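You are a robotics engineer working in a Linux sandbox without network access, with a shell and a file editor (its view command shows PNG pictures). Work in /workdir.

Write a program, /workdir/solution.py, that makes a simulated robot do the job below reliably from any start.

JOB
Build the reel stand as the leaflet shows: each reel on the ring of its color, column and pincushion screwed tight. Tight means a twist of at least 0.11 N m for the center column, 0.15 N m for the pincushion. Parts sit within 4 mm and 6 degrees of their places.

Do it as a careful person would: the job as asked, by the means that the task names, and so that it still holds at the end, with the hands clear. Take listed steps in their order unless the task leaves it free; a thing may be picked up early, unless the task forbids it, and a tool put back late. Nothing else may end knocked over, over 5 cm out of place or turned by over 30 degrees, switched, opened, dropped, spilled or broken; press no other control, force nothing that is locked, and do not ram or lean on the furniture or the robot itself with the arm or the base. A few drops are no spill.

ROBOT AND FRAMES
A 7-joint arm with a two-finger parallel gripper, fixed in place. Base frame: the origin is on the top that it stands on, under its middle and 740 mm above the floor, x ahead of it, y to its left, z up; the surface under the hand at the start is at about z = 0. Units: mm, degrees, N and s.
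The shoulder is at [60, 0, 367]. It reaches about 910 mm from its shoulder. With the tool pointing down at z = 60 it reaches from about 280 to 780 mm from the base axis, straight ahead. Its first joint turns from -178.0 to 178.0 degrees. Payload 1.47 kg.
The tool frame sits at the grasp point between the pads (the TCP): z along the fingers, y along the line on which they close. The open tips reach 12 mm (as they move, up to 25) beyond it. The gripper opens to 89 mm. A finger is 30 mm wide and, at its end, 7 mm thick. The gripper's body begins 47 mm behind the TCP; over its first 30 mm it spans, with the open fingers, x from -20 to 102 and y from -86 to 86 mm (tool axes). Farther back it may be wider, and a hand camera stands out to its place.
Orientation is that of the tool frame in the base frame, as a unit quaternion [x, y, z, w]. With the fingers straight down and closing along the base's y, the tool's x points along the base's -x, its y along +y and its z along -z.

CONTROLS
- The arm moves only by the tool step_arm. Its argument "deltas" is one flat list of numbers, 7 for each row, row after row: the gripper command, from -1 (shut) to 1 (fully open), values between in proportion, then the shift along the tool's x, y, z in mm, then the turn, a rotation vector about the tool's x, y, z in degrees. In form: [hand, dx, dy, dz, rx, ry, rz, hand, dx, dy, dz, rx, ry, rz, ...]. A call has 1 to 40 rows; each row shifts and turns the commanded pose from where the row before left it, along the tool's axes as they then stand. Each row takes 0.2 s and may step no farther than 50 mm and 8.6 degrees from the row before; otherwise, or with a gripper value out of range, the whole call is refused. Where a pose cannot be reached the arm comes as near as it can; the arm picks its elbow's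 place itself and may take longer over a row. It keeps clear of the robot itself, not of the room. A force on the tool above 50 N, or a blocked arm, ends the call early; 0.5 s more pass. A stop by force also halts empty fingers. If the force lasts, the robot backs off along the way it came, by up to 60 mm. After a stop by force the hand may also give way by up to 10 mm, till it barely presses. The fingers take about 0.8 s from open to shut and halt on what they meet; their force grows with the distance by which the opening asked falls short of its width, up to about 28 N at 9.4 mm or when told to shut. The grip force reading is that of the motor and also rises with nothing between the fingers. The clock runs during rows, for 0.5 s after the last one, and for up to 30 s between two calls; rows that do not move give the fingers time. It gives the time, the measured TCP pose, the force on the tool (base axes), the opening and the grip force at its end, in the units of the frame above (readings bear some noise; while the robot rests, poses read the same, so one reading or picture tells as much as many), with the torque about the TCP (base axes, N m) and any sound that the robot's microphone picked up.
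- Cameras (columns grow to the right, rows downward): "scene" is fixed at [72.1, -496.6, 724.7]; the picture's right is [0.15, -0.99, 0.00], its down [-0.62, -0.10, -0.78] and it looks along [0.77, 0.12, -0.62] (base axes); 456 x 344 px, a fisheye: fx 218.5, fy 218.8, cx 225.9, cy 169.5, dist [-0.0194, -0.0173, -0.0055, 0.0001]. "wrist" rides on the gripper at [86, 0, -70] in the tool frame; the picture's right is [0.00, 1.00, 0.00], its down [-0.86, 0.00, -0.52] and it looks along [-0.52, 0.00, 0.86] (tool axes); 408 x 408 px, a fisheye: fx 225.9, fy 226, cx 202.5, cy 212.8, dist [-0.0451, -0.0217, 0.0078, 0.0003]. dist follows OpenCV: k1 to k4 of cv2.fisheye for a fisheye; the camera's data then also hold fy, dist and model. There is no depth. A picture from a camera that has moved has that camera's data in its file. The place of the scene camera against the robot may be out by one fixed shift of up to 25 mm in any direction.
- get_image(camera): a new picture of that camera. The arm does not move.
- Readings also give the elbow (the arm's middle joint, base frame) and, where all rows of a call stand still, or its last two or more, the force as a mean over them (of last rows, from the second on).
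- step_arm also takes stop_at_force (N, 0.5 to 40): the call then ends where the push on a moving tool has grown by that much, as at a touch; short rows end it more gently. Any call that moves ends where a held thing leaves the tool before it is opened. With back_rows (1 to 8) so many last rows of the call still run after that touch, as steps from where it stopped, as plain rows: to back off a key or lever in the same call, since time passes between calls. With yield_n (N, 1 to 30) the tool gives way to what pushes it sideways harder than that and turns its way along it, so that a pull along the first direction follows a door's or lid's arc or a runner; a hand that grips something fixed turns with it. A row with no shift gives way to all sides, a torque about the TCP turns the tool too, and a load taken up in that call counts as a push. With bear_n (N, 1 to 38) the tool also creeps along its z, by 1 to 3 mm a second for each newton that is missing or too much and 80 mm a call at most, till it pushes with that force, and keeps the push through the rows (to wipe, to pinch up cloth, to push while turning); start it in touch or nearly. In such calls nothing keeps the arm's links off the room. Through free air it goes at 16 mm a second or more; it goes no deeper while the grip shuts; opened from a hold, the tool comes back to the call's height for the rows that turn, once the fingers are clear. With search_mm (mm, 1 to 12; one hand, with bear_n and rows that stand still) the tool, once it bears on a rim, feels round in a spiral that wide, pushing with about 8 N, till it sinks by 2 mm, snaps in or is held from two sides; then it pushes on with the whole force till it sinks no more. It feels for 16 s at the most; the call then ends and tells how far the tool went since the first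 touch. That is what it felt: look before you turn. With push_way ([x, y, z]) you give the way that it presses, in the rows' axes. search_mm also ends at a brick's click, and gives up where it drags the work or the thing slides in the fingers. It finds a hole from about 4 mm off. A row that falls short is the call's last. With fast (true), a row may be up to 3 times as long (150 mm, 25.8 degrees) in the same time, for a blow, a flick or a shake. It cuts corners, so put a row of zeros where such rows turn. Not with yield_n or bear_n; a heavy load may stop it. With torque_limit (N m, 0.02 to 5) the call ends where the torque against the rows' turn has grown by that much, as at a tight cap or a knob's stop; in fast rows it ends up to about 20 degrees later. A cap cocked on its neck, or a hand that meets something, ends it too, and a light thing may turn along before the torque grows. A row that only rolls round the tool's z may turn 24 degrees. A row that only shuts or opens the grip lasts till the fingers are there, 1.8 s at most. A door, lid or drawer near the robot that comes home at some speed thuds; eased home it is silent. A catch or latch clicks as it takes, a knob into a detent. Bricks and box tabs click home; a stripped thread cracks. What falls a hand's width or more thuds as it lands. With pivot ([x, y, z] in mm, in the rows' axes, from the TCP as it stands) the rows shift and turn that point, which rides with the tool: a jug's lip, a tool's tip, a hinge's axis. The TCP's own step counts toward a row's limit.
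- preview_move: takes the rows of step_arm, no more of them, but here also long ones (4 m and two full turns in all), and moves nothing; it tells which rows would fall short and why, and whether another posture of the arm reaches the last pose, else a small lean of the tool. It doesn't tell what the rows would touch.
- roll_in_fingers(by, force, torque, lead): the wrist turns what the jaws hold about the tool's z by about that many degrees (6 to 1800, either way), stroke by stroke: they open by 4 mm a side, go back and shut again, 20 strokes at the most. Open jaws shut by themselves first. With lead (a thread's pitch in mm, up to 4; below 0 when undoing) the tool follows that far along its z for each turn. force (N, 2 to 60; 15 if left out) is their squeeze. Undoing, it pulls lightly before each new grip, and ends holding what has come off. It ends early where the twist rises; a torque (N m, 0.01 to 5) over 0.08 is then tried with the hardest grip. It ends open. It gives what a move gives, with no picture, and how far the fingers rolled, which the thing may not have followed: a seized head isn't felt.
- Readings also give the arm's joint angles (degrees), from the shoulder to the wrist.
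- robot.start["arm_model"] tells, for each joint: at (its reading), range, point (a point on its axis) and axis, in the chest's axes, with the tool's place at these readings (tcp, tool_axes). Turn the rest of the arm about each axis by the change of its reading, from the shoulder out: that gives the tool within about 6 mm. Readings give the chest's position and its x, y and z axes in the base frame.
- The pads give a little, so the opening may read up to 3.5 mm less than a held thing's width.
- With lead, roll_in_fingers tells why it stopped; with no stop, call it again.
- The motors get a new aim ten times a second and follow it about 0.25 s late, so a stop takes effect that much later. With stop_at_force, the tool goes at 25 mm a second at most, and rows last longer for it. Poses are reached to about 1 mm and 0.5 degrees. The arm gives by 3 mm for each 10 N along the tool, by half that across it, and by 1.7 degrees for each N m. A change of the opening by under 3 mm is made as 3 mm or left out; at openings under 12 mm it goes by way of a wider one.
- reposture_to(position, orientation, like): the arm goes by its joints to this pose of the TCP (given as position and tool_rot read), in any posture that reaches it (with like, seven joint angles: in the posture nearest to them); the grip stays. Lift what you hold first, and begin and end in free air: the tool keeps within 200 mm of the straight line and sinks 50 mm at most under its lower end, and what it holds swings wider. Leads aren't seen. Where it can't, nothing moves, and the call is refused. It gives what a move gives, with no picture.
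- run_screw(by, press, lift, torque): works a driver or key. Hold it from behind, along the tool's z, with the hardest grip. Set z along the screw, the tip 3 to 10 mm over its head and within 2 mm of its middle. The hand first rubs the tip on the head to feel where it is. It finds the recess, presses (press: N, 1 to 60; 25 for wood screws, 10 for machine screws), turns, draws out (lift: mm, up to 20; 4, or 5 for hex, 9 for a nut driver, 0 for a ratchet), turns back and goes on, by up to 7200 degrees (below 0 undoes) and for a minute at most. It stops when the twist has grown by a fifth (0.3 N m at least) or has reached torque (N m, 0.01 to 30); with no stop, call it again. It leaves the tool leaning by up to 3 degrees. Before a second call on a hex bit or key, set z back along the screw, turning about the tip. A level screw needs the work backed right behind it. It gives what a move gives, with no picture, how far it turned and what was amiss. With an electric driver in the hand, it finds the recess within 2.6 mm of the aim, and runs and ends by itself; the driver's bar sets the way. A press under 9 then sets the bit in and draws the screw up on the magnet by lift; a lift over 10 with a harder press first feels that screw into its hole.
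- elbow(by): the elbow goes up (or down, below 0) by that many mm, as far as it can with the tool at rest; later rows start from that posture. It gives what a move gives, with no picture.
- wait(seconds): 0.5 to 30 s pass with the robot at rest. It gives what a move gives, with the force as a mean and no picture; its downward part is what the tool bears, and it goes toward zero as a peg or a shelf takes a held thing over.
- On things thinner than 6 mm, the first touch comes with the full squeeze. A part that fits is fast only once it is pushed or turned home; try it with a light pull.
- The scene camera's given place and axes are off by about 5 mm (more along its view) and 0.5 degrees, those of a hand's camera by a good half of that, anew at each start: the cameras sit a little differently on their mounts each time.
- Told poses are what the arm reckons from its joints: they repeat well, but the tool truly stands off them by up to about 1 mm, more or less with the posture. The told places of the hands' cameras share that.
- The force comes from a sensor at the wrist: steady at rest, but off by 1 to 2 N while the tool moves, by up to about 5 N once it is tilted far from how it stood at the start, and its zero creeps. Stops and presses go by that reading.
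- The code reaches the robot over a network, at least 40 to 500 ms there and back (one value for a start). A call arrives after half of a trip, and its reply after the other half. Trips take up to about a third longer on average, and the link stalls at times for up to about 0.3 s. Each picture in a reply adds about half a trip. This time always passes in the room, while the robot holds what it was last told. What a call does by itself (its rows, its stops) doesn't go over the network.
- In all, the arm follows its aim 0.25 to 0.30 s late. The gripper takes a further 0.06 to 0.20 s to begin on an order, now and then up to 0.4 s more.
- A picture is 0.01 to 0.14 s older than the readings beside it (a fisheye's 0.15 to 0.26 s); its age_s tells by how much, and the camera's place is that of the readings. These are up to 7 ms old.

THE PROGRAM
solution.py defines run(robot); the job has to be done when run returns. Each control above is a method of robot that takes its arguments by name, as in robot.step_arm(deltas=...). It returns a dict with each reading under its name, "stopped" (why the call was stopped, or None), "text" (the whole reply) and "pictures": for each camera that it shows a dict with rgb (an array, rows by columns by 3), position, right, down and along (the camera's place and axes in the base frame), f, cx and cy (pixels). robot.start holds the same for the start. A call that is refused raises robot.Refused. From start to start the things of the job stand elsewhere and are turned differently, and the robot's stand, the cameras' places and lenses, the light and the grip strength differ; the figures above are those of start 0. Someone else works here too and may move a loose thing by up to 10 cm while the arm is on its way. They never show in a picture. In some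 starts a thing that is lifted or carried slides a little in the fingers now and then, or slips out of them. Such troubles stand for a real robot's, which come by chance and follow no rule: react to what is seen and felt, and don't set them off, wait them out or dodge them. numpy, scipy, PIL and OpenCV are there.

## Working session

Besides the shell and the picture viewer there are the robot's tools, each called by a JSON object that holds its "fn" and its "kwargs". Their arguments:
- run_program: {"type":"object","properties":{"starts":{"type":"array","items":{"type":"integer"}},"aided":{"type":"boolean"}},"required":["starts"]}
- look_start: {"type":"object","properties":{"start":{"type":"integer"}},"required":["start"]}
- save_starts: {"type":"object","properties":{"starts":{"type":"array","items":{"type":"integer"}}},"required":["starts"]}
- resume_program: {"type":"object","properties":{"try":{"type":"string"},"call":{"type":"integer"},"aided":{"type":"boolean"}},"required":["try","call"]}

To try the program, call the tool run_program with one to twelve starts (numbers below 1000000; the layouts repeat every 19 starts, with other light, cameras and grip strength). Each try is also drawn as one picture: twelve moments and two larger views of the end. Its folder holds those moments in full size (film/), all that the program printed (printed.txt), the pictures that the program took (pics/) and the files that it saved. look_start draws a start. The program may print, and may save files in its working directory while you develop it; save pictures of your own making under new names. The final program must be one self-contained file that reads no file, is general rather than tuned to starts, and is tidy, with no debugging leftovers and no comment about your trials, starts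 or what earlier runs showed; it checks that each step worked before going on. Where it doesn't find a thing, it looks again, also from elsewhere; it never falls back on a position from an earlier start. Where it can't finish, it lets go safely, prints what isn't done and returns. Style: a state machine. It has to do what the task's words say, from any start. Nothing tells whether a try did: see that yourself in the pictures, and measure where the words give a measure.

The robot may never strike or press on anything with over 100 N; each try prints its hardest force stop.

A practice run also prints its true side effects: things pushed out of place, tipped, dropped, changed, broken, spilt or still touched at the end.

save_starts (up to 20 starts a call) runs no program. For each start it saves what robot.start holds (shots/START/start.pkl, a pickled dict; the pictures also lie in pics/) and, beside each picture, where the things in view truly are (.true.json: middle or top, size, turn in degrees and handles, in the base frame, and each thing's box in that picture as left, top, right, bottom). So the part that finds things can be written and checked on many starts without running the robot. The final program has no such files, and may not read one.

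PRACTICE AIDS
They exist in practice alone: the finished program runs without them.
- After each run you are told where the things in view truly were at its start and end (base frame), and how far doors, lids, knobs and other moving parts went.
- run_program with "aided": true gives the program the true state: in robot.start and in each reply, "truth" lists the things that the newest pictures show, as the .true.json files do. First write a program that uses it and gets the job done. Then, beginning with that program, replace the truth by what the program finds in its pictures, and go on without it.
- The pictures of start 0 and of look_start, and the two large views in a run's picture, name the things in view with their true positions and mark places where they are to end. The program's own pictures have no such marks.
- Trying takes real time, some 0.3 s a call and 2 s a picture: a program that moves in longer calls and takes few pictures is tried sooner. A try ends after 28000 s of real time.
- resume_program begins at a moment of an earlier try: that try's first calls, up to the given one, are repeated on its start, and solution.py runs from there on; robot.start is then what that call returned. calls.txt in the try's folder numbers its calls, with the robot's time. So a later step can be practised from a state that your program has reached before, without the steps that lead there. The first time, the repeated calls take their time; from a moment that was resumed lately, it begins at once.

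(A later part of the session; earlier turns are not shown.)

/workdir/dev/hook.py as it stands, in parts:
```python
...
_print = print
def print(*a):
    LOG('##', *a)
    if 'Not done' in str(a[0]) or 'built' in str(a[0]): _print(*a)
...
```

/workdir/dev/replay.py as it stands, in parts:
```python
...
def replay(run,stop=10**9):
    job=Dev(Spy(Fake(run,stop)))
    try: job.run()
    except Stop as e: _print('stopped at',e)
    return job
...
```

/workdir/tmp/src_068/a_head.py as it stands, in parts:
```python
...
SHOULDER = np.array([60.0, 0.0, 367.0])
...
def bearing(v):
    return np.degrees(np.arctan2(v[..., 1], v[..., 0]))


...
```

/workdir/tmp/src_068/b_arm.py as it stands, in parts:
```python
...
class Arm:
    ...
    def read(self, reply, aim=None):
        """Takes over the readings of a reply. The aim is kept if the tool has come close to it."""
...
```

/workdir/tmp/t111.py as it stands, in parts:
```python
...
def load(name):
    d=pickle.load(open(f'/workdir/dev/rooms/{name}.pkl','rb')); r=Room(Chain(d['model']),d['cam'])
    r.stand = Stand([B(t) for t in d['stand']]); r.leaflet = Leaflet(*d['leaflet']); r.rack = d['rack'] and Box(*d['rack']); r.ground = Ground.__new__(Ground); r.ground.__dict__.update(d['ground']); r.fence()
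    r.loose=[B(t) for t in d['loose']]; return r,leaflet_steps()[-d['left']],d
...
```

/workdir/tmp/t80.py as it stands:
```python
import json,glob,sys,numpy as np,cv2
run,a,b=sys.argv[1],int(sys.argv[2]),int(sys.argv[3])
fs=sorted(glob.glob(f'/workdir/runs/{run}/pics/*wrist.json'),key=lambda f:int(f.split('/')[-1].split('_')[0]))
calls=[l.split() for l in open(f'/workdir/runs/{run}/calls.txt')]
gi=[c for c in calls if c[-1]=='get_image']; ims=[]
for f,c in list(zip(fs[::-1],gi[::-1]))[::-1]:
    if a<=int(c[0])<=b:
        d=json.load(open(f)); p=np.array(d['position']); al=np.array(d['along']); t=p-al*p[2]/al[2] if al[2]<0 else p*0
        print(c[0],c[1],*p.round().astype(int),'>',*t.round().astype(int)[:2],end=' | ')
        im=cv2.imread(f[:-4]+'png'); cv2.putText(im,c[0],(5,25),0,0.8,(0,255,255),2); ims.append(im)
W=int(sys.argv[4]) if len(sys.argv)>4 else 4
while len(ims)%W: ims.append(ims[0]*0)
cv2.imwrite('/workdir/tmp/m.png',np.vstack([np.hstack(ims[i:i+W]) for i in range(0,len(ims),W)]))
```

View /workdir/tmp/end068.png

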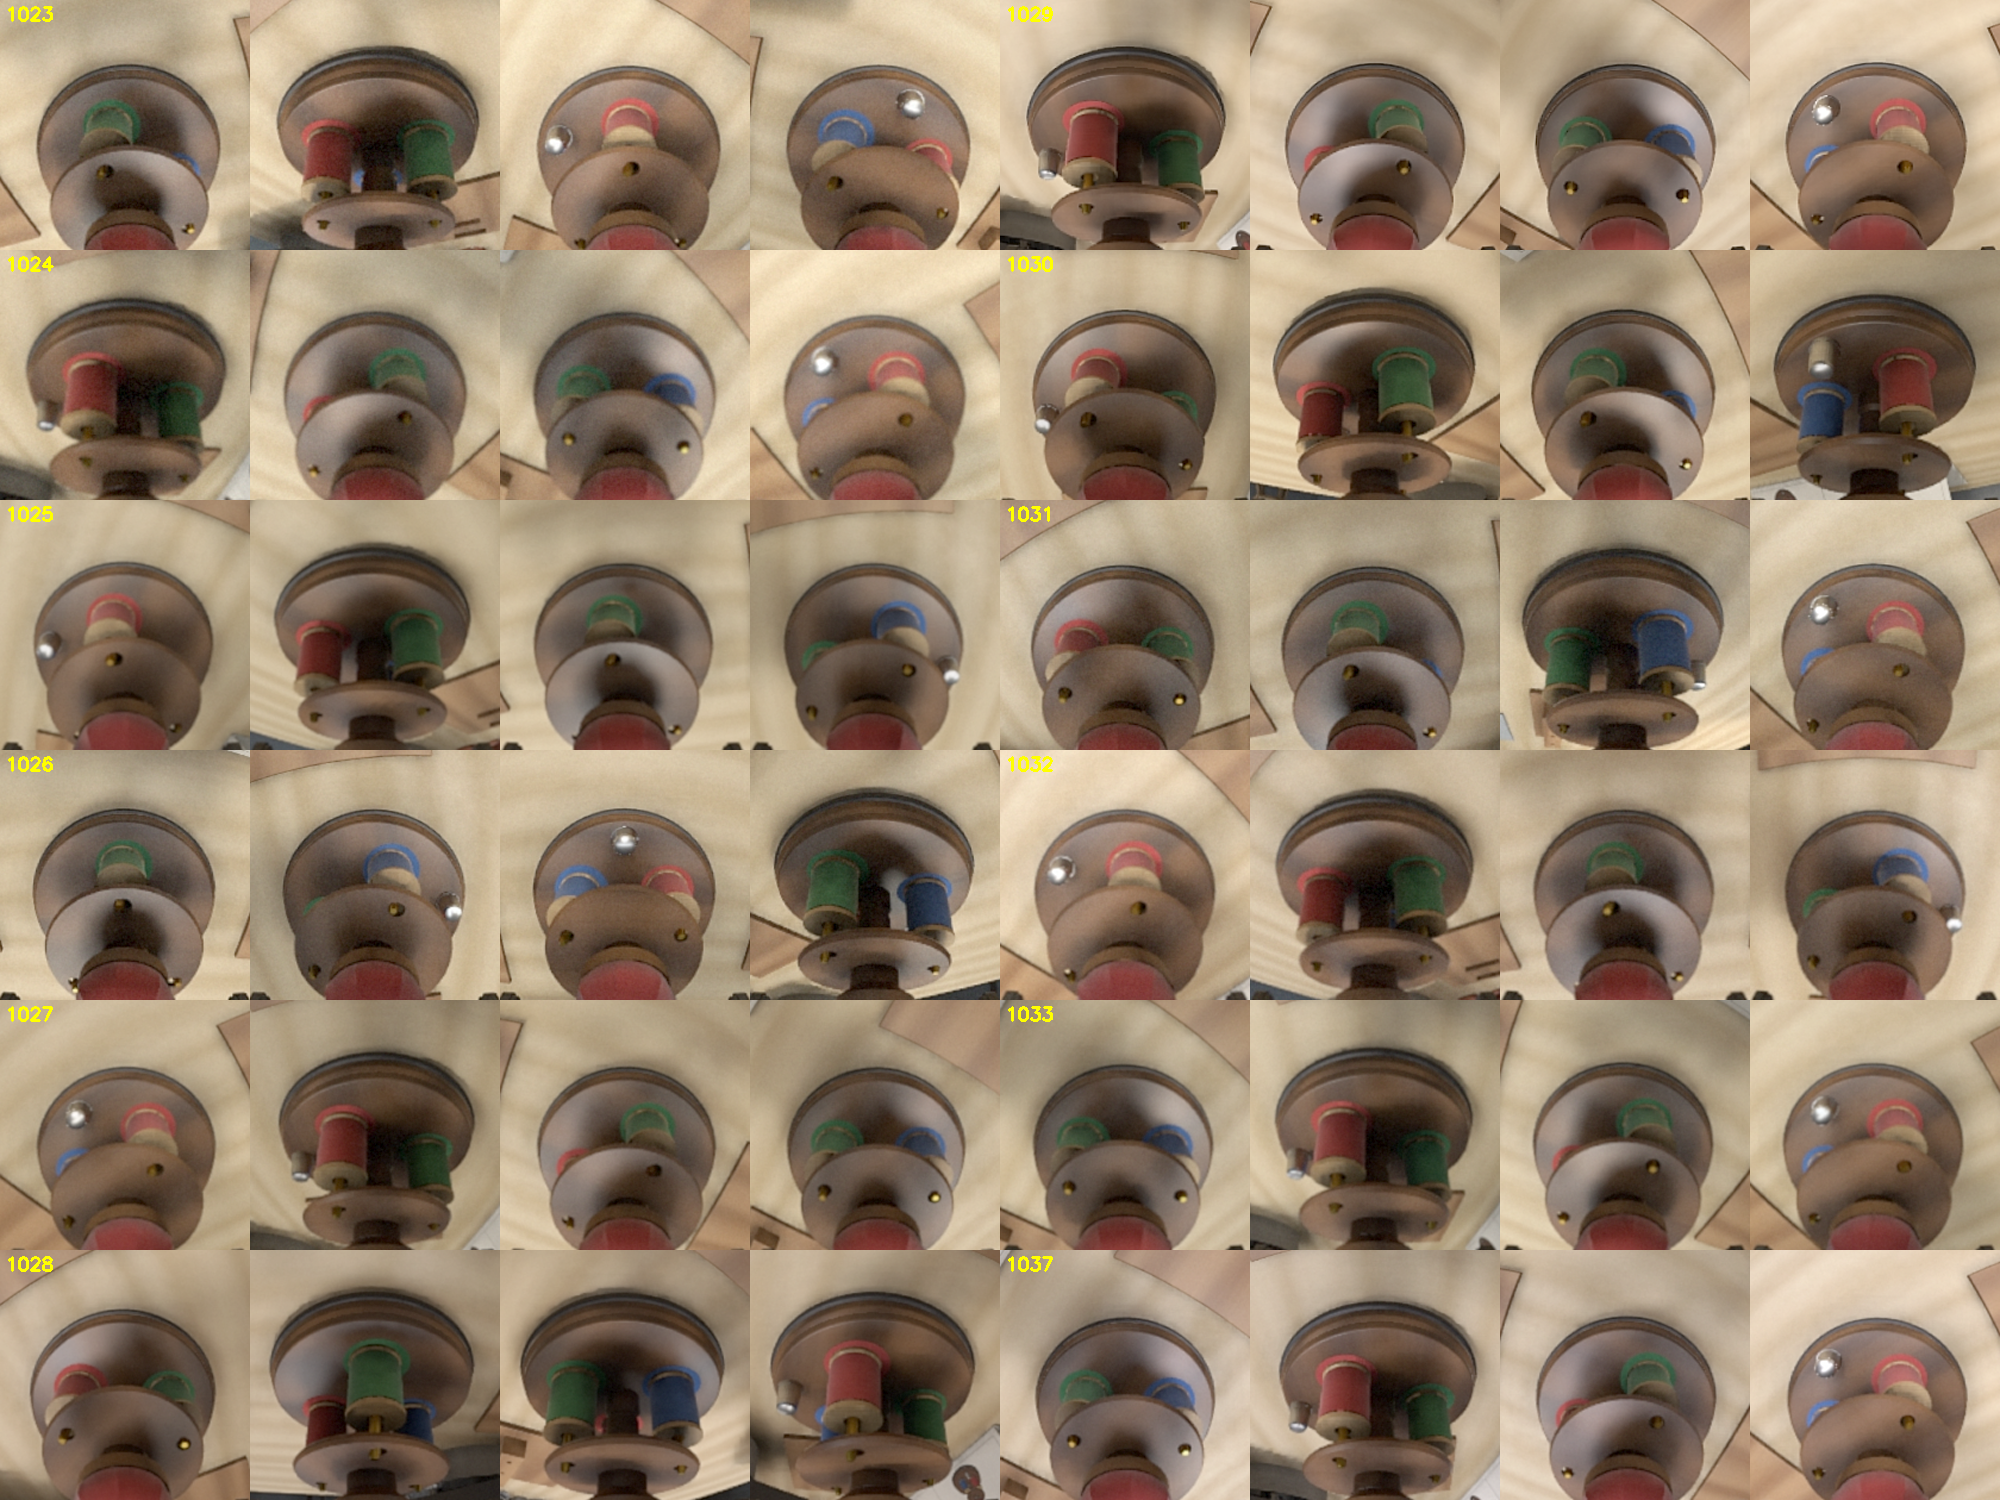

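```bash
cd /workdir && sed -n 150,260p runs/068_start1033/calls.txt | awk '{printf "%s:%s:%s ", $1,$2,substr($4,1,4)}'; echo; grep -l "arm was blocked" runs/0[4-6]*/printed.txt runs/0[4-6]*/log.txt 2>/dev/null; grep -h "arm was blocked" runs/0[4-6]*/log.txt | cut -c1-220 | head; python3 tmp/t80.py 068_start1024 240 520 8 | tr '|' '\n' | awk '{printf "%s:%s>(%s,%s) ", $1,$2,$7,$8}'; python3 -c "
import cv2;im=cv2.imread('/workdir/tmp/m.png');print(im.shape);cv2.imwrite('/workdir/tmp/m.png',cv2.resize(im,None,fx=.6,fy=.6,interpolation=cv2.INTER_AREA))"
```

```text
150:249.6:step 151:250.8:step 152:253.9:step 153:255.8:step 154:257.0:step 155:260.2:step 156:261.5:step 157:262.7:step 158:265.8:step 159:267.5:step 160:268.7:step 161:271.8:step 162:273.0:step 163:274.2:step 164:277.3:step 165:279.3:step 166:280.4:step 167:283.6:step 168:284.9:step 169:286.0:step 170:289.2:step 171:291.1:step 172:292.3:step 173:295.4:step 174:296.6:step 175:297.8:step 176:300.9:step 177:302.7:step 178:303.8:step 179:307.8:step 180:309.7:step 181:310.8:step 182:314.0:step 183:315.7:step 184:316.9:step 185:320.0:step 186:321.2:step 187:322.4:step 188:325.5:step 189:327.3:step 190:328.4:step 191:331.6:step 192:332.9:step 193:334.1:step 194:337.2:step 195:339.0:step 196:340.1:step 197:344.1:step 198:346.0:step 199:347.1:step 200:350.3:step 201:352.2:step 202:353.4:step 203:357.3:step 204:359.4:step 205:360.6:step 206:363.7:step 207:365.5:step 208:366.6:step 209:369.9:step 210:371.0:step 211:372.1:step 212:375.3:step 213:377.1:step 214:378.2:step 215:382.1:step 216:384.1:step 217:385.2:step 218:388.4:step 219:390.1:step 220:391.3:step 221:392.4:step 222:393.8:step 223:394.9:step 224:395.9:step 225:397.2:step 226:398.4:step 227:399.3:step 228:400.3:step 229:401.2:step 230:402.2:step 231:403.2:step 232:404.1:step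 233:405.1:step 234:406.0:step 235:407.0:step 236:407.9:step 237:408.9:step 238:409.9:step 239:410.8:step 240:411.8:step 241:412.7:step 242:413.6:step 243:414.6:step 244:415.5:step 245:416.5:step 246:417.4:step 247:418.4:step 248:419.4:step 249:420.3:step 250:421.3:step 251:422.2:step 252:423.2:step 253:424.1:step 254:425.1:step 255:426.0:step 256:426.9:step 257:427.9:step 258:428.8:step 259:430.2:step 260:431.3:step 
runs/068_start1033/printed.txt
runs/050_start123/log.txt
   stop reposture_to the arm was blocked (arm near the robot's body); the commanded pose is [  72.2 -345.3  339.1] [0.  0.1 0. ] [-0.03, -0.02, 0.01] 88.90
## centre column: the arm was stopped (the arm was blocked (arm near the robot's body); the commanded pose is now the measured one)
   stop reposture_to the arm was blocked (arm near the robot's body); the commanded pose is [  72.2 -346.4  339. ] [0. 0. 0.] [-0.03, -0.02, 0.01] 88.90
## centre column: the arm was stopped (the arm was blocked (arm near the robot's body); the commanded pose is now the measured one)
   stop reposture_to the arm was blocked (arm near the robot's body); the commanded pose is [  72.2 -346.4  339. ] [ 0.1  0.1 -0.2] [-0.04, -0.01, 0.01] 88.90
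## centre column: the arm was stopped (the arm was blocked (arm near the robot's body); the commanded pose is now the measured one)
   stop reposture_to the arm was blocked (arm near the robot's body); the commanded pose is [  72.2 -346.4  339. ] [0.  0.1 0. ] [-0.03, -0.02, 0.01] 88.90
## centre column: the arm was stopped (the arm was blocked (arm near the robot's body); the commanded pose is now the measured one)
   stop reposture_to the arm was blocked (arm near the robot's body); the commanded pose is [  72.2 -346.4  339. ] [ 0.1  0.1 -0.1] [-0.05, -0.02, 0.0] 88.90
## centre column: the arm was stopped (the arm was blocked (arm near the robot's body); the commanded pose is now the measured one)
242:649.7>(284,-228) 248:657.2>(289,-231) 255:666.9>(615,-79) 267:680.4>(606,-95) 271:686.4>(619,-60) 274:689.2>(649,-67) 283:701.0>(607,-98) 289:708.5>(597,-129) 295:718.5>(285,143) 309:737.1>(366,292) 312:741.0>(387,235) 315:744.2>(440,265) 323:758.8>(404,269) 333:771.7>(373,-26) 336:774.6>(382,-14) 340:779.7>(392,-4) 446:935.1>(361,30) 449:938.9>(361,-59) 452:941.7>(566,103) 455:945.3>(625,70) 459:951.4>(589,166) 467:962.7>(595,145) 477:976.1>(397,2) 480:979.3>(409,-11) 484:985.0>(421,-24) 494:995.0>(397,-4) 499:1001.2>(433,-83) 505:1007.2>(612,125) 508:1011.0>(589,188) 511:1014.4>(655,199) 519:1025.1>(626,184) :>(,) (1632, 3264, 3)
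```

View /workdir/tmp/m.png

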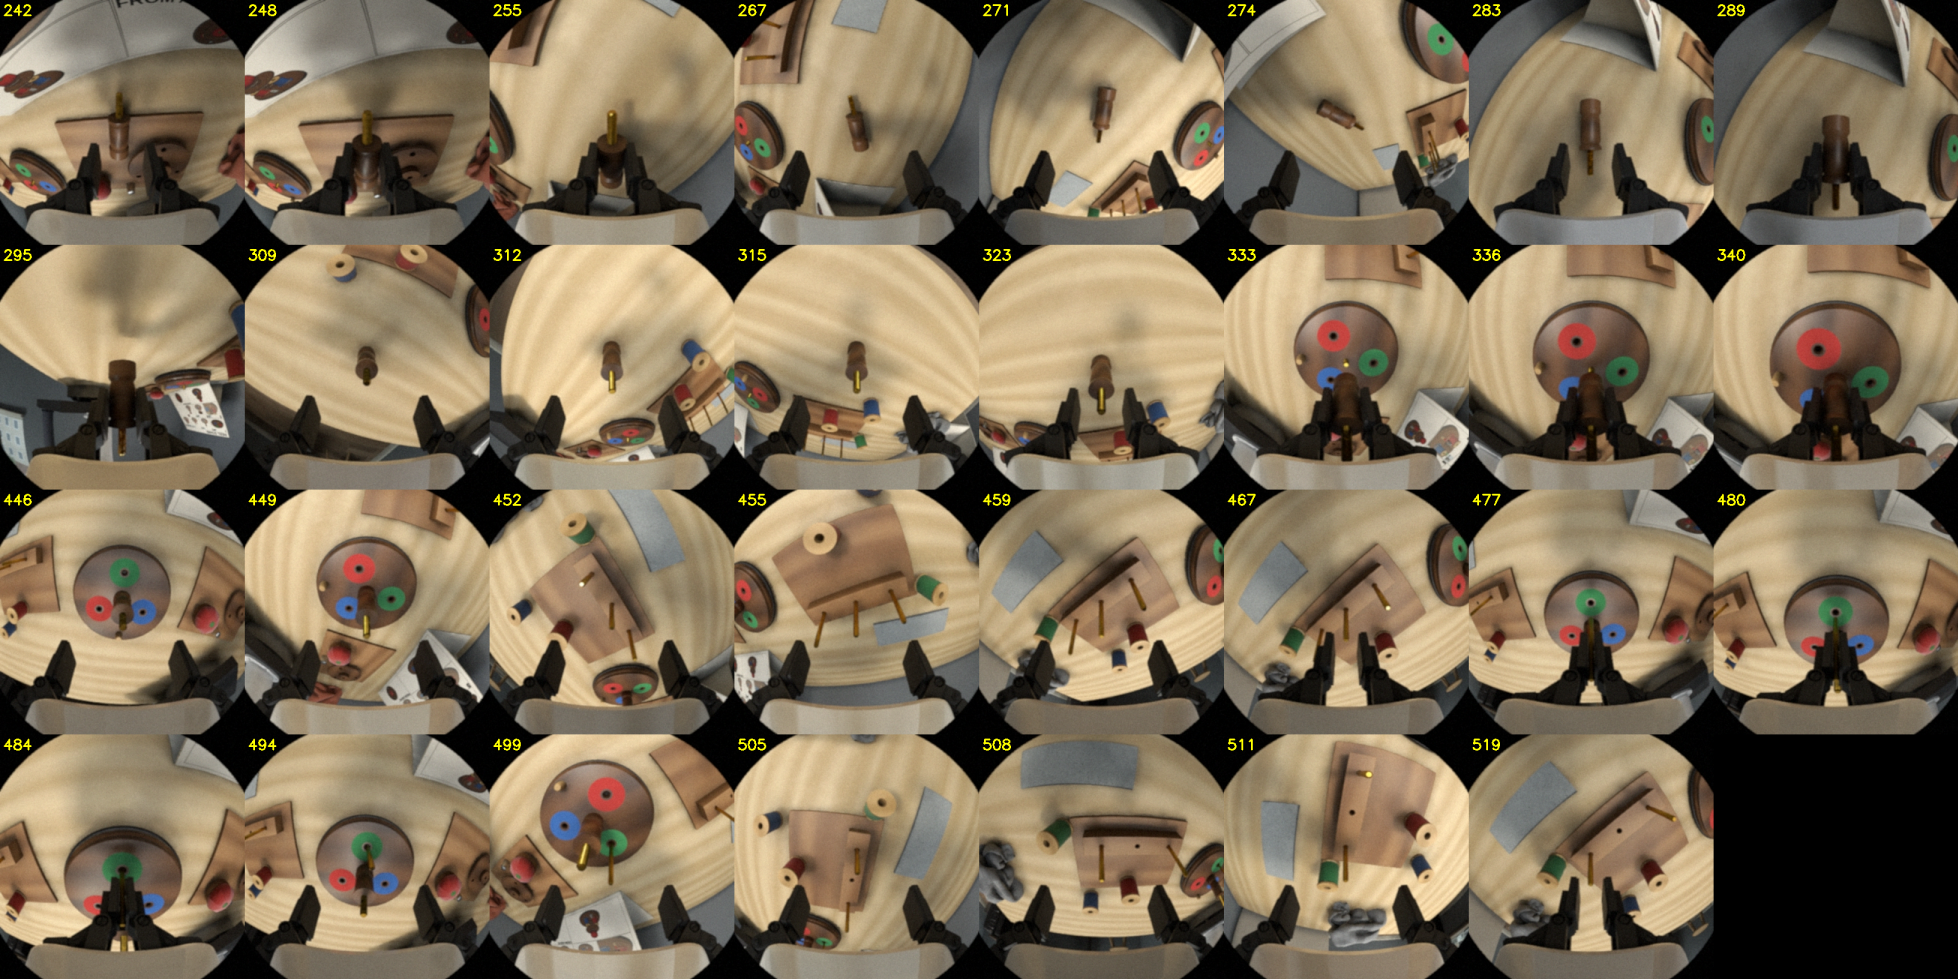

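```bash
cd /workdir && cat > solution.py <<'EOF'
def run(robot):
    print(robot.start["text"])
EOF
python3 tmp/t80.py 068_start1033 1 66 6; python3 -c "
import cv2;im=cv2.imread('/workdir/tmp/m.png');cv2.imwrite('/workdir/tmp/m.png',cv2.resize(im,None,fx=.7,fy=.7,interpolation=cv2.INTER_AREA))"
```

```text
2 1.1 437 -54 424 > 693 -54 | 7 6.7 420 -94 503 > 747 111 | 11 10.7 420 -94 503 > 747 110 | 18 19.6 449 -33 434 > 378 -27 | 21 22.4 413 166 434 > 350 136 | 25 30.0 433 -260 440 > 361 -210 | 28 34.1 468 29 204 > 375 -4 | 31 38.2 418 -110 184 > 391 38 | 35 44.6 339 103 184 > 415 -27 | 40 50.5 509 196 139 > 351 -76 | 44 55.5 450 -146 210 > 365 -293 | 47 59.2 368 -49 243 > 216 -177 | 50 63.0 322 -316 242 > 222 -145 | 53 66.5 97 -277 242 > 249 -150 | 57 73.9 648 86 276 > 545 173 | 60 78.2 647 316 242 > 549 144 | 63 82.0 423 276 243 > 575 149 | 
```

{"fn": "resume_program", "kwargs": {"try": "068_start1033", "call": 22}}

```text
start 1033: the program ran to its end; ended at 26 s after 0 calls; force stops 0; side effects: none; picture: runs/069_start1033/film.png
truly, at the start (base frame, mm): brass rod middle [638.0, 157.0, 52.0], turned 49.0 degrees; cotton reel middle [492.0, 226.0, 23.0], turned 15.0 degrees; brass rod middle [605.0, 120.0, 52.0], turned 49.0 degrees; cotton reel middle [444.0, 94.0, 27.0], turned -108.0 degrees; brass rod middle [572.0, 82.0, 52.0], turned 49.0 degrees; cotton reel middle [557.0, 309.0, 23.0], turned 83.0 degrees; top plate middle [209.0, -216.0, 26.0], turned -135.0 degrees; thimble middle [193.0, -129.0, 19.0], turned 45.0 degrees; center column middle [259.0, -302.0, 20.0], turned -126.0 degrees; pincushion middle [258.0, -103.0, 31.0], turned 45.0 degrees; stand foot middle [396.0, 0.0, 21.0], turned -135.0 degrees; reel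 board middle [575.0, 146.0, 16.0], turned -131.0 degrees; stand leaflet middle [439.0, -342.0, 133.0], turned -133.0 degrees; small neck band middle [741.0, 104.0, 2.0], its own corners [[660.0, 73.0, 1.0], [706.0, 25.0, 1.0], [709.0, 24.0, 2.0], [661.0, 70.0, 3.0]], 56% lying open
truly, at the end (base frame, mm): brass rod middle [638.0, 157.0, 52.0], turned 49.0 degrees; cotton reel middle [492.0, 226.0, 23.0], turned 15.0 degrees; brass rod middle [605.0, 120.0, 52.0], turned 49.0 degrees; cotton reel middle [444.0, 94.0, 27.0], turned -108.0 degrees; brass rod middle [572.0, 82.0, 52.0], turned 49.0 degrees; cotton reel middle [557.0, 309.0, 23.0], turned 83.0 degrees; top plate middle [209.0, -216.0, 26.0], turned -135.0 degrees; thimble middle [193.0, -129.0, 19.0], turned 45.0 degrees; center column middle [259.0, -302.0, 20.0], turned -126.0 degrees; pincushion middle [258.0, -103.0, 31.0], turned 45.0 degrees; stand foot middle [396.0, 0.0, 21.0], turned -135.0 degrees; top parts board middle [240.0, -184.0, 9.0], turned -135.0 degrees; stand leaflet middle [439.0, -342.0, 133.0], turned -133.0 degrees; reel board middle [575.0, 146.0, 16.0], turned -131.0 degrees
t: 25.7
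position: [395.2, -27.4, 336.6]
tool_rot: [0.981, -0.038, 0.192, 0.005]
contact_force: [0.0, 0.3, -0.2]
wrist_torque: [-0.05, -0.02, -0.01]
width: 88.8
grip_force: 0.1
joint angles: [-4.5, -45.0, -0.4, 160.0, 0.2, 42.9, -0.5]
elbow: [-110.0, 13.1, 610.9]
chest position: [0.1, 0.1, 367.1]
chest axes: [[1.0, -0.0001, 0.0], [0.0001, 1.0, 0.0], [0.0, 0.0, 1.0]]
stops so far: 2
```

```bash
cd /workdir && cp tmp/solution_068.py solution.py && ls runs | tail -2
```

```text
068_start1037
069_start1033
```

```bash
cd /workdir && cat > solution.py <<'EOF'
def run(robot):
    print(robot.start["text"])
EOF
cat runs/068_start1033/pics/000_wrist.json; cat runs/068_start1033/pics/000_scene.json
```

```text
{"position": [436.6, -53.7, 424.0], "right": [0.0007, 1.0, -0.0017], "down": [0.856, 0.0002, 0.517], "along": [0.517, -0.0019, -0.856], "f": 225.9, "cx": 202.5, "cy": 212.8, "fy": 226.0, "dist": [-0.0451, -0.0217, 0.0078, 0.0003], "model": "fisheye", "age_s": 0.234}{"position": [228.8, 483.3, 721.1], "right": [-0.8852, -0.4653, 0.0], "down": [-0.349, 0.664, -0.6612], "along": [0.3077, -0.5853, -0.7502], "f": 218.5, "cx": 225.9, "cy": 169.5, "fy": 218.8, "dist": [-0.0194, -0.0173, -0.0055, 0.0001], "model": "fisheye", "age_s": 0.247}
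```

{"fn": "resume_program", "kwargs": {"try": "068_start1033", "call": 4}}

```text
start 1033: the program ran to its end; ended at 4 s after 0 calls; force stops 0; side effects: none; picture: runs/070_start1033/film.png
truly, at the start (base frame, mm): brass rod middle [638.0, 157.0, 52.0], turned 49.0 degrees; cotton reel middle [492.0, 226.0, 23.0], turned 15.0 degrees; brass rod middle [605.0, 120.0, 52.0], turned 49.0 degrees; cotton reel middle [444.0, 94.0, 27.0], turned -108.0 degrees; brass rod middle [572.0, 82.0, 52.0], turned 49.0 degrees; cotton reel middle [557.0, 309.0, 23.0], turned 83.0 degrees; top plate middle [209.0, -216.0, 26.0], turned -135.0 degrees; thimble middle [193.0, -129.0, 19.0], turned 45.0 degrees; center column middle [259.0, -302.0, 20.0], turned -126.0 degrees; pincushion middle [258.0, -103.0, 31.0], turned 45.0 degrees; stand foot middle [396.0, 0.0, 21.0], turned -135.0 degrees; reel board middle [575.0, 146.0, 16.0], turned -131.0 degrees; stand leaflet middle [439.0, -342.0, 133.0], turned -133.0 degrees; small neck band middle [741.0, 104.0, 2.0], its own corners [[660.0, 73.0, 1.0], [706.0, 25.0, 1.0], [709.0, 24.0, 2.0], [661.0, 70.0, 3.0]], 56% lying open
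truly, at the end (base frame, mm): cotton reel middle [492.0, 226.0, 23.0], turned 15.0 degrees; cotton reel middle [444.0, 94.0, 27.0], turned -108.0 degrees; cotton reel middle [557.0, 309.0, 23.0], turned 83.0 degrees; top plate middle [209.0, -216.0, 26.0], turned -135.0 degrees; thimble middle [193.0, -129.0, 19.0], turned 45.0 degrees; center column middle [259.0, -302.0, 20.0], turned -126.0 degrees; pincushion middle [258.0, -103.0, 31.0], turned 45.0 degrees; press frame middle [647.0, 25.0, 858.0], turned -135.0 degrees; thumb nut middle [336.0, -272.0, 776.0], turned 45.0 degrees; stand foot middle [396.0, 0.0, 21.0], turned -135.0 degrees
t: 4.3
position: [483.8, -36.1, 450.2]
tool_rot: [-0.475, 0.875, -0.056, 0.079]
contact_force: [0.1, 0.1, -0.4]
wrist_torque: [-0.01, 0.0, -0.01]
width: 88.8
grip_force: 0.1
joint angles: [-72.5, -35.6, 49.9, 117.6, 30.9, 77.3, 92.7]
elbow: [55.0, 149.1, 624.9]
the wrist leant on something, up to 29 N
chest position: [0.1, 0.1, 367.1]
chest axes: [[1.0, 0.0, 0.0], [0.0, 1.0, 0.0], [0.0, 0.0, 1.0]]
stops so far: 1
stopped: the arm was blocked; the commanded pose is now the measured one
```

{"fn": "resume_program", "kwargs": {"try": "068_start1033", "call": 3}}

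```text
start 1033: the program ran to its end; ended at 3 s after 0 calls; force stops 0; side effects: none; picture: runs/071_start1033/film.png
truly, at the start (base frame, mm): brass rod middle [638.0, 157.0, 52.0], turned 49.0 degrees; cotton reel middle [492.0, 226.0, 23.0], turned 15.0 degrees; brass rod middle [605.0, 120.0, 52.0], turned 49.0 degrees; cotton reel middle [444.0, 94.0, 27.0], turned -108.0 degrees; brass rod middle [572.0, 82.0, 52.0], turned 49.0 degrees; cotton reel middle [557.0, 309.0, 23.0], turned 83.0 degrees; top plate middle [209.0, -216.0, 26.0], turned -135.0 degrees; thimble middle [193.0, -129.0, 19.0], turned 45.0 degrees; center column middle [259.0, -302.0, 20.0], turned -126.0 degrees; pincushion middle [258.0, -103.0, 31.0], turned 45.0 degrees; stand foot middle [396.0, 0.0, 21.0], turned -135.0 degrees; reel board middle [575.0, 146.0, 16.0], turned -131.0 degrees; stand leaflet middle [439.0, -342.0, 133.0], turned -133.0 degrees; small neck band middle [741.0, 104.0, 2.0], its own corners [[660.0, 73.0, 1.0], [706.0, 25.0, 1.0], [709.0, 24.0, 2.0], [661.0, 70.0, 3.0]], 56% lying open
truly, at the end (base frame, mm): cotton reel middle [492.0, 226.0, 23.0], turned 15.0 degrees; cotton reel middle [444.0, 94.0, 27.0], turned -108.0 degrees; cotton reel middle [557.0, 309.0, 23.0], turned 83.0 degrees; top plate middle [209.0, -216.0, 26.0], turned -135.0 degrees; thimble middle [193.0, -129.0, 19.0], turned 45.0 degrees; center column middle [259.0, -302.0, 20.0], turned -126.0 degrees; pincushion middle [258.0, -103.0, 31.0], turned 45.0 degrees; press frame middle [647.0, 25.0, 858.0], turned -135.0 degrees; thumb nut middle [336.0, -272.0, 776.0], turned 45.0 degrees; stand foot middle [396.0, 0.0, 21.0], turned -135.0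 degrees
t: 2.9
position: [494.1, -37.2, 442.9]
tool_rot: [-0.368, 0.926, -0.051, 0.072]
contact_force: [0.3, 0.5, 0.0]
wrist_torque: [-0.07, 0.04, -0.03]
width: 88.8
grip_force: 0.1
joint angles: [-80.8, -38.6, 55.9, 115.6, 34.4, 79.2, 103.8]
elbow: [77.0, 165.1, 613.9]
chest position: [0.1, 0.1, 367.1]
chest axes: [[1.0, 0.0, 0.0], [0.0, 1.0, 0.0], [0.0, 0.0, 1.0]]
```

{"fn": "resume_program", "kwargs": {"try": "068_start1033", "call": 1}}

```text
start 1033: the program ran to its end; ended at 1 s after 0 calls; force stops 0; side effects: none; picture: runs/072_start1033/film.png
truly, at the start (base frame, mm): brass rod middle [638.0, 157.0, 52.0], turned 49.0 degrees; cotton reel middle [492.0, 226.0, 23.0], turned 15.0 degrees; brass rod middle [605.0, 120.0, 52.0], turned 49.0 degrees; cotton reel middle [444.0, 94.0, 27.0], turned -108.0 degrees; brass rod middle [572.0, 82.0, 52.0], turned 49.0 degrees; cotton reel middle [557.0, 309.0, 23.0], turned 83.0 degrees; top plate middle [209.0, -216.0, 26.0], turned -135.0 degrees; thimble middle [193.0, -129.0, 19.0], turned 45.0 degrees; center column middle [259.0, -302.0, 20.0], turned -126.0 degrees; pincushion middle [258.0, -103.0, 31.0], turned 45.0 degrees; stand foot middle [396.0, 0.0, 21.0], turned -135.0 degrees; reel board middle [575.0, 146.0, 16.0], turned -131.0 degrees; stand leaflet middle [439.0, -342.0, 133.0], turned -133.0 degrees; small neck band middle [741.0, 104.0, 2.0], its own corners [[660.0, 73.0, 1.0], [706.0, 25.0, 1.0], [709.0, 24.0, 2.0], [661.0, 70.0, 3.0]], 56% lying open
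truly, at the end (base frame, mm): brass rod middle [638.0, 157.0, 52.0], turned 49.0 degrees; cotton reel middle [492.0, 226.0, 23.0], turned 15.0 degrees; brass rod middle [605.0, 120.0, 52.0], turned 49.0 degrees; cotton reel middle [444.0, 94.0, 27.0], turned -108.0 degrees; brass rod middle [572.0, 82.0, 52.0], turned 49.0 degrees; cotton reel middle [557.0, 309.0, 23.0], turned 83.0 degrees; top plate middle [209.0, -216.0, 26.0], turned -135.0 degrees; thimble middle [193.0, -129.0, 19.0], turned 45.0 degrees; center column middle [259.0, -302.0, 20.0], turned -126.0 degrees; pincushion middle [258.0, -103.0, 31.0], turned 45.0 degrees; stand foot middle [396.0, 0.0, 21.0], turned -135.0 degrees; reel board middle [575.0, 146.0, 16.0], turned -131.0 degrees; stand leaflet middle [439.0, -342.0, 133.0], turned -133.0 degrees; small neck band middle [741.0, 104.0, 2.0], its own corners [[660.0, 73.0, 1.0], [706.0, 25.0, 1.0], [709.0, 24.0, 2.0], [661.0, 70.0, 3.0]], 56% lying open
t: 0.9
position: [522.8, -53.7, 354.2]
tool_rot: [0.001, 1.0, -0.001, 0.0]
contact_force: [0.0, -0.1, 0.0]
mean force: [0.0, 0.02, -0.01]
wrist_torque: [0.01, 0.01, -0.01]
width: 88.8
grip_force: 0.1
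joint angles: [-108.2, -50.8, 75.3, 110.5, 48.5, 87.8, 136.9]
elbow: [177.1, 192.1, 562.9]
joints allow a turn about the tool's z of: [50.0, -340.0]
chest position: [0.1, 0.1, 367.1]
chest axes: [[1.0, 0.0, 0.0], [0.0, 1.0, 0.0], [0.0, 0.0, 1.0]]
```

```bash
cd /workdir && cp tmp/solution_068.py solution.py && ls runs | tail -3
```

```text
070_start1033
071_start1033
072_start1033
```

```bash
cd /workdir && export OMP_NUM_THREADS=1 && cat > tmp/t131.py <<'EOF'
exec(open('/workdir/dev/replay.py').read())
import re
starts={}
for f in sorted(glob.glob('/workdir/runs/0*/rec.pkl'))[::-1]:
    run=f.split('/')[-2]
    if int(run[:3])<44: continue
    try: s,rec=pickle.load(open(f,'rb'))
    except Exception: continue
    if 'arm_model' not in s: continue
    starts[int(run.split('start')[1])]=(s['arm_model'],s['joint angles'],s['position'])
    for k,(n,r) in enumerate(rec):
        if not isinstance(r,str) and 'leant' in r.get('text',''):
            _print(run,k,n,re.findall(r'.*leant.*',r['text']),r['position'],r['joint angles'])
for f in glob.glob('/workdir/shots/*/start.pkl'):
    s=pickle.load(open(f,'rb')); starts[int(f.split('/')[-2])]=(s['arm_model'],s['joint angles'],s['position'])
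pickle.dump(starts,open('/workdir/tmp/starts.pkl','wb'))
odd={k:v[1:] for k,v in starts.items() if abs(v[1][0]-bearing(np.array(v[2])-SHOULDER))>20}
_print(len(starts),len(odd))
for k,v in sorted(odd.items()): _print(k,k%19,v)
EOF
timeout 150 python3 tmp/t131.py
```

```text
151 59
1 1 ([79.3, -43.4, -75.2, 133.1, -45.6, 68.3, -150.1], [461.1, -39.2, 266.5])
2 2 ([-72.4, 41.9, 87.6, 119.6, -46.5, 66.9, -143.1], [533.5, 29.9, 252.1])
3 3 ([95.7, -34.2, -63.3, 125.8, -31.5, 73.7, -133.3], [441.3, 140.4, 343.8])
5 5 ([75.6, -38.6, -72.0, 132.3, -40.0, 67.4, -153.9], [461.0, -39.9, 282.9])
8 8 ([90.2, -35.9, -67.2, 121.7, -33.8, 76.6, -143.6], [475.8, 61.7, 352.7])
10 10 ([91.4, -35.6, -70.0, 124.0, -34.9, 73.2, -143.1], [477.4, 63.4, 331.0])
11 11 ([-59.3, -14.9, 34.4, 128.6, 9.3, 64.0, 150.1], [436.6, -153.5, 333.4])
12 12 ([-123.3, -62.5, 84.4, 117.3, 63.0, 82.2, 119.9], [514.6, -142.8, 248.7])
15 15 ([73.9, -34.5, -44.3, 134.1, -24.5, 73.6, -137.7], [393.1, 122.6, 354.2])
17 17 ([72.4, -20.5, -45.2, 140.7, -17.6, 55.3, -140.7], [399.5, 158.9, 273.8])
20 1 ([56.1, -29.5, -29.1, 142.1, -15.3, 65.0, -143.1], [369.4, 133.4, 320.7])
21 2 ([-97.7, 43.5, 101.3, 131.8, -47.0, 67.5, -150.0], [471.0, -41.9, 257.9])
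24 5 ([94.1, -42.3, -64.2, 124.0, -37.9, 80.1, -135.1], [454.1, 88.9, 354.0])
26 7 ([-103.8, -54.1, 71.9, 129.5, 51.4, 79.6, 124.4], [451.1, -104.7, 291.6])
38 0 ([-44.1, -19.7, 23.3, 134.3, 8.6, 64.2, 154.2], [417.1, -118.5, 332.3])
88 12 ([-50.5, 5.5, 21.1, 119.2, -2.5, 55.7, 151.9], [477.1, -239.9, 277.9])
103 8 ([-100.7, -53.9, 67.9, 126.3, 48.8, 84.1, 127.9], [455.3, -84.3, 324.4])
106 11 ([89.2, -39.0, -67.2, 128.6, -37.3, 72.9, -139.6], [457.7, 67.1, 318.9])
107 12 ([58.7, 49.5, -93.9, 116.3, 51.5, 76.0, 125.7], [514.6, -143.9, 277.2])
116 2 ([-54.8, -14.6, 27.6, 126.1, 7.3, 67.0, 149.2], [430.6, -169.8, 352.7])
117 3 ([-100.8, -54.5, 72.0, 129.8, 52.0, 79.7, 127.3], [456.0, -83.0, 289.5])
121 7 ([-53.2, -15.3, 26.2, 128.0, 7.3, 66.0, 149.2], [425.4, -167.0, 345.9])
127 13 ([93.9, -38.2, -89.1, 123.3, -43.3, 65.0, -153.2], [515.6, -40.7, 257.6])
130 16 ([90.4, -28.6, -70.8, 133.9, -31.4, 60.4, -141.2], [451.9, 98.8, 273.6])
133 0 ([79.1, -42.4, -76.0, 133.6, -45.4, 67.0, -150.6], [461.4, -40.1, 261.4])
142 9 ([-107.1, -50.1, 69.5, 127.4, 46.8, 79.8, 122.0], [441.6, -139.5, 314.1])
150 17 ([82.5, -49.0, -59.2, 129.3, -40.7, 83.3, -139.3], [432.8, 28.7, 351.6])
153 1 ([-54.6, -9.8, 24.1, 134.4, 4.8, 54.6, 146.5], [412.9, -201.7, 281.8])
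155 3 ([92.3, -28.8, -69.0, 132.8, -30.6, 62.1, -138.5], [447.5, 119.5, 284.8])
157 5 ([-109.0, -52.9, 72.7, 129.7, 51.1, 78.2, 119.5], [441.0, -141.1, 287.6])
162 10 ([-60.0, -14.1, 29.2, 126.7, 7.5, 65.8, 145.4], [420.3, -194.0, 345.3])
163 11 ([-102.0, -54.9, 74.1, 131.0, 53.5, 77.9, 125.8], [454.5, -88.8, 274.2])
165 13 ([-106.5, -51.7, 72.0, 129.4, 49.6, 78.0, 122.1], [445.1, -129.3, 293.1])
166 14 ([83.0, -40.3, -64.6, 129.0, -37.3, 74.6, -143.7], [454.4, 36.1, 326.7])
172 1 ([51.5, -13.0, -19.3, 125.8, -4.6, 66.6, -145.4], [412.9, 208.9, 351.5])
173 2 ([14.3, 7.6, -28.4, 122.9, 4.6, 50.6, 163.2], [522.2, -110.2, 246.3])
176 5 ([89.7, -30.4, -70.1, 133.1, -32.6, 62.2, -140.8], [454.5, 92.5, 281.1])
177 6 ([-48.3, -8.1, 24.1, 129.7, 4.0, 57.8, 153.5], [446.9, -166.8, 300.0])
178 7 ([95.9, -40.7, -89.2, 123.7, -45.7, 65.6, -150.0], [515.3, -27.4, 250.8])
179 8 ([-46.7, -10.7, 21.8, 132.6, 4.7, 57.5, 152.2], [432.1, -165.3, 298.0])
180 9 ([-55.4, -12.7, 32.7, 131.9, 7.9, 59.1, 152.5], [439.3, -146.1, 305.6])
181 10 ([85.5, -31.7, -72.0, 133.9, -34.6, 61.8, -145.5], [459.9, 50.6, 272.2])
182 11 ([-106.3, -51.7, 67.4, 125.3, 46.8, 83.6, 123.0], [445.0, -128.1, 332.3])
183 12 ([80.7, -41.0, -76.1, 133.9, -44.3, 65.8, -149.4], [462.0, -25.7, 259.8])
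188 17 ([-98.1, -53.8, 69.9, 128.3, 49.8, 81.4, 130.2], [457.5, -68.9, 306.6])
191 1 ([86.1, -32.9, -70.9, 133.0, -35.0, 63.7, -144.2], [459.7, 56.1, 280.8])
192 2 ([57.7, -34.6, -29.1, 150.7, -18.3, 61.7, -138.0], [335.1, 135.1, 289.1])
195 5 ([78.3, -40.6, -73.9, 132.8, -42.6, 67.4, -151.6], [462.0, -34.1, 273.5])
197 7 ([61.3, -21.0, -52.6, 130.3, -18.5, 64.0, -161.0], [462.0, 25.9, 320.8])
198 8 ([-72.9, 31.6, 88.8, 125.6, -37.3, 59.7, -143.2], [506.4, 71.7, 249.9])
199 9 ([-106.5, -51.8, 72.3, 129.7, 50.0, 77.9, 122.1], [444.8, -127.9, 290.4])
200 10 ([-107.9, -47.5, 74.4, 113.1, 45.5, 85.3, 134.9], [508.3, -79.1, 354.3])
201 11 ([-95.9, -52.6, 74.5, 131.6, 52.1, 75.6, 132.0], [460.5, -53.6, 271.9])
206 16 ([97.6, -36.4, -73.4, 123.1, -36.6, 72.7, -139.7], [482.3, 83.8, 322.4])
207 17 ([-103.3, -50.0, 65.4, 123.3, 44.2, 85.1, 126.3], [448.3, -114.5, 351.2])
210 1 ([65.1, -30.6, -42.8, 147.7, -24.1, 58.1, -140.2], [375.0, 114.1, 271.6])
213 4 ([-79.4, -51.6, 51.3, 135.7, 37.9, 84.1, 133.8], [389.2, -59.4, 354.0])
216 7 ([89.3, -41.2, -89.1, 123.0, -46.0, 66.3, -157.0], [510.9, -83.5, 253.1])
226 17 ([-100.5, -54.4, 72.2, 129.9, 52.0, 79.5, 127.5], [456.1, -80.9, 288.4])
```

View /workdir/runs/070_start1033/film.png

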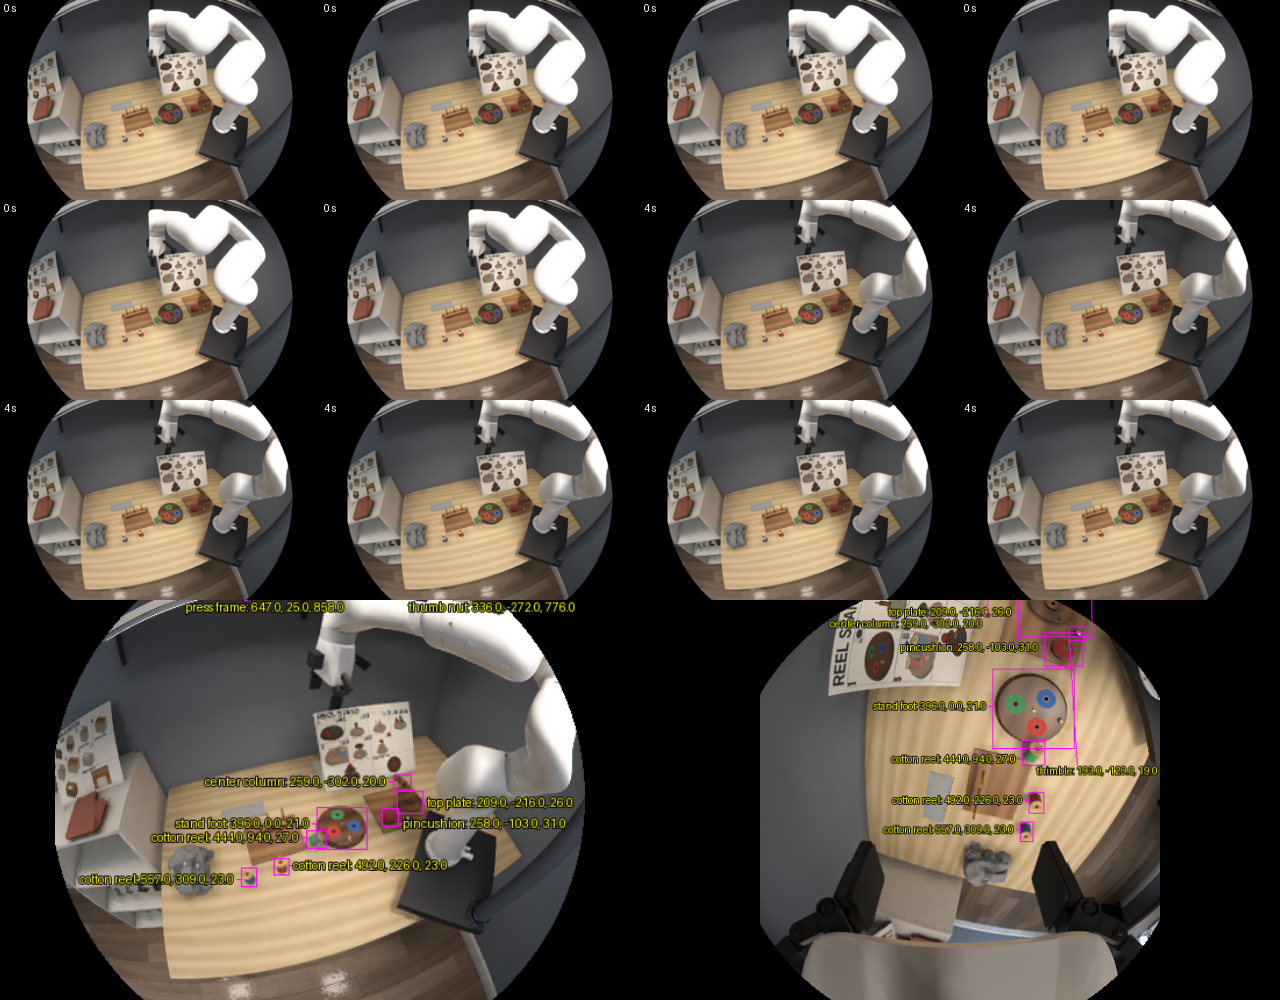

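```bash
cd /workdir; cmp solution.py tmp/solution_068.py && echo same; grep -n "raised\|def find_foot\|def swing\|def inverse\|HIGH *=" src/*.py; sed -n '/def raised/,/^    def /p' src/*.py
```

```text
same
src/a_head.py:24:HIGH = 285.0                                # above all that stands on the table
src/b_arm.py:41:    def inverse(self, places, frames, joints=None):
src/b_arm.py:54:    def raised(self, joints, height):
src/b_arm.py:122:    def swing(self, postures):
src/g_room.py:212:            raised, reaches = self.chain.inverse(places + shift, frames, joints)
src/g_room.py:213:            reached &= reaches & (raised[:, 3] > 28) & (raised[:, 1] < 90)
src/g_room.py:214:            cost += (ramp(raised[:, 3], 166, 178) + ramp(raised[:, 3], 60, 30)) / 2 + abs(raised[:, 2]) / 60
src/g_room.py:215:            cost += ramp(raised[:, 3], FOLDED - 3.5, FOLDED - 0.5) + ramp(raised[:, 0], 100, 108) * (raised[:, 1] > 0)
src/g_room.py:243:        """Postures for the arm to swing through from start to goal. The way is raised till it is clear; if that
src/g_room.py:251:                postures = np.vstack([start, self.chain.raised(way, height), goal])
src/h_job.py:172:    def find_foot(self):
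src/h_job.py:182:            arm.swing(arm.chain.raised(np.linspace(arm.joints, [around, -10, 0, 130, 0, 58, 0], 5)[1:], HIGH - 20))
    def raised(self, joints, height):
        """These postures with the tool lifted to a height. It may tilt for that, but the wrist never flips over."""
        points, _, frames = self.forward(joints)
        places = np.maximum(points[:, 7], [-np.inf, -np.inf, height])
        for _ in range(8):
            joints = self.step_toward(joints, places, frames, [0.6, 0.6, 2, 1, 1, 1, 6], [1, 1, 0, 1, 0, 1, 0])[0]
        return joints


class Arm:
    """Moves the tool, and keeps track of the commanded pose that the rows build on."""

    def __init__(self, robot):
```

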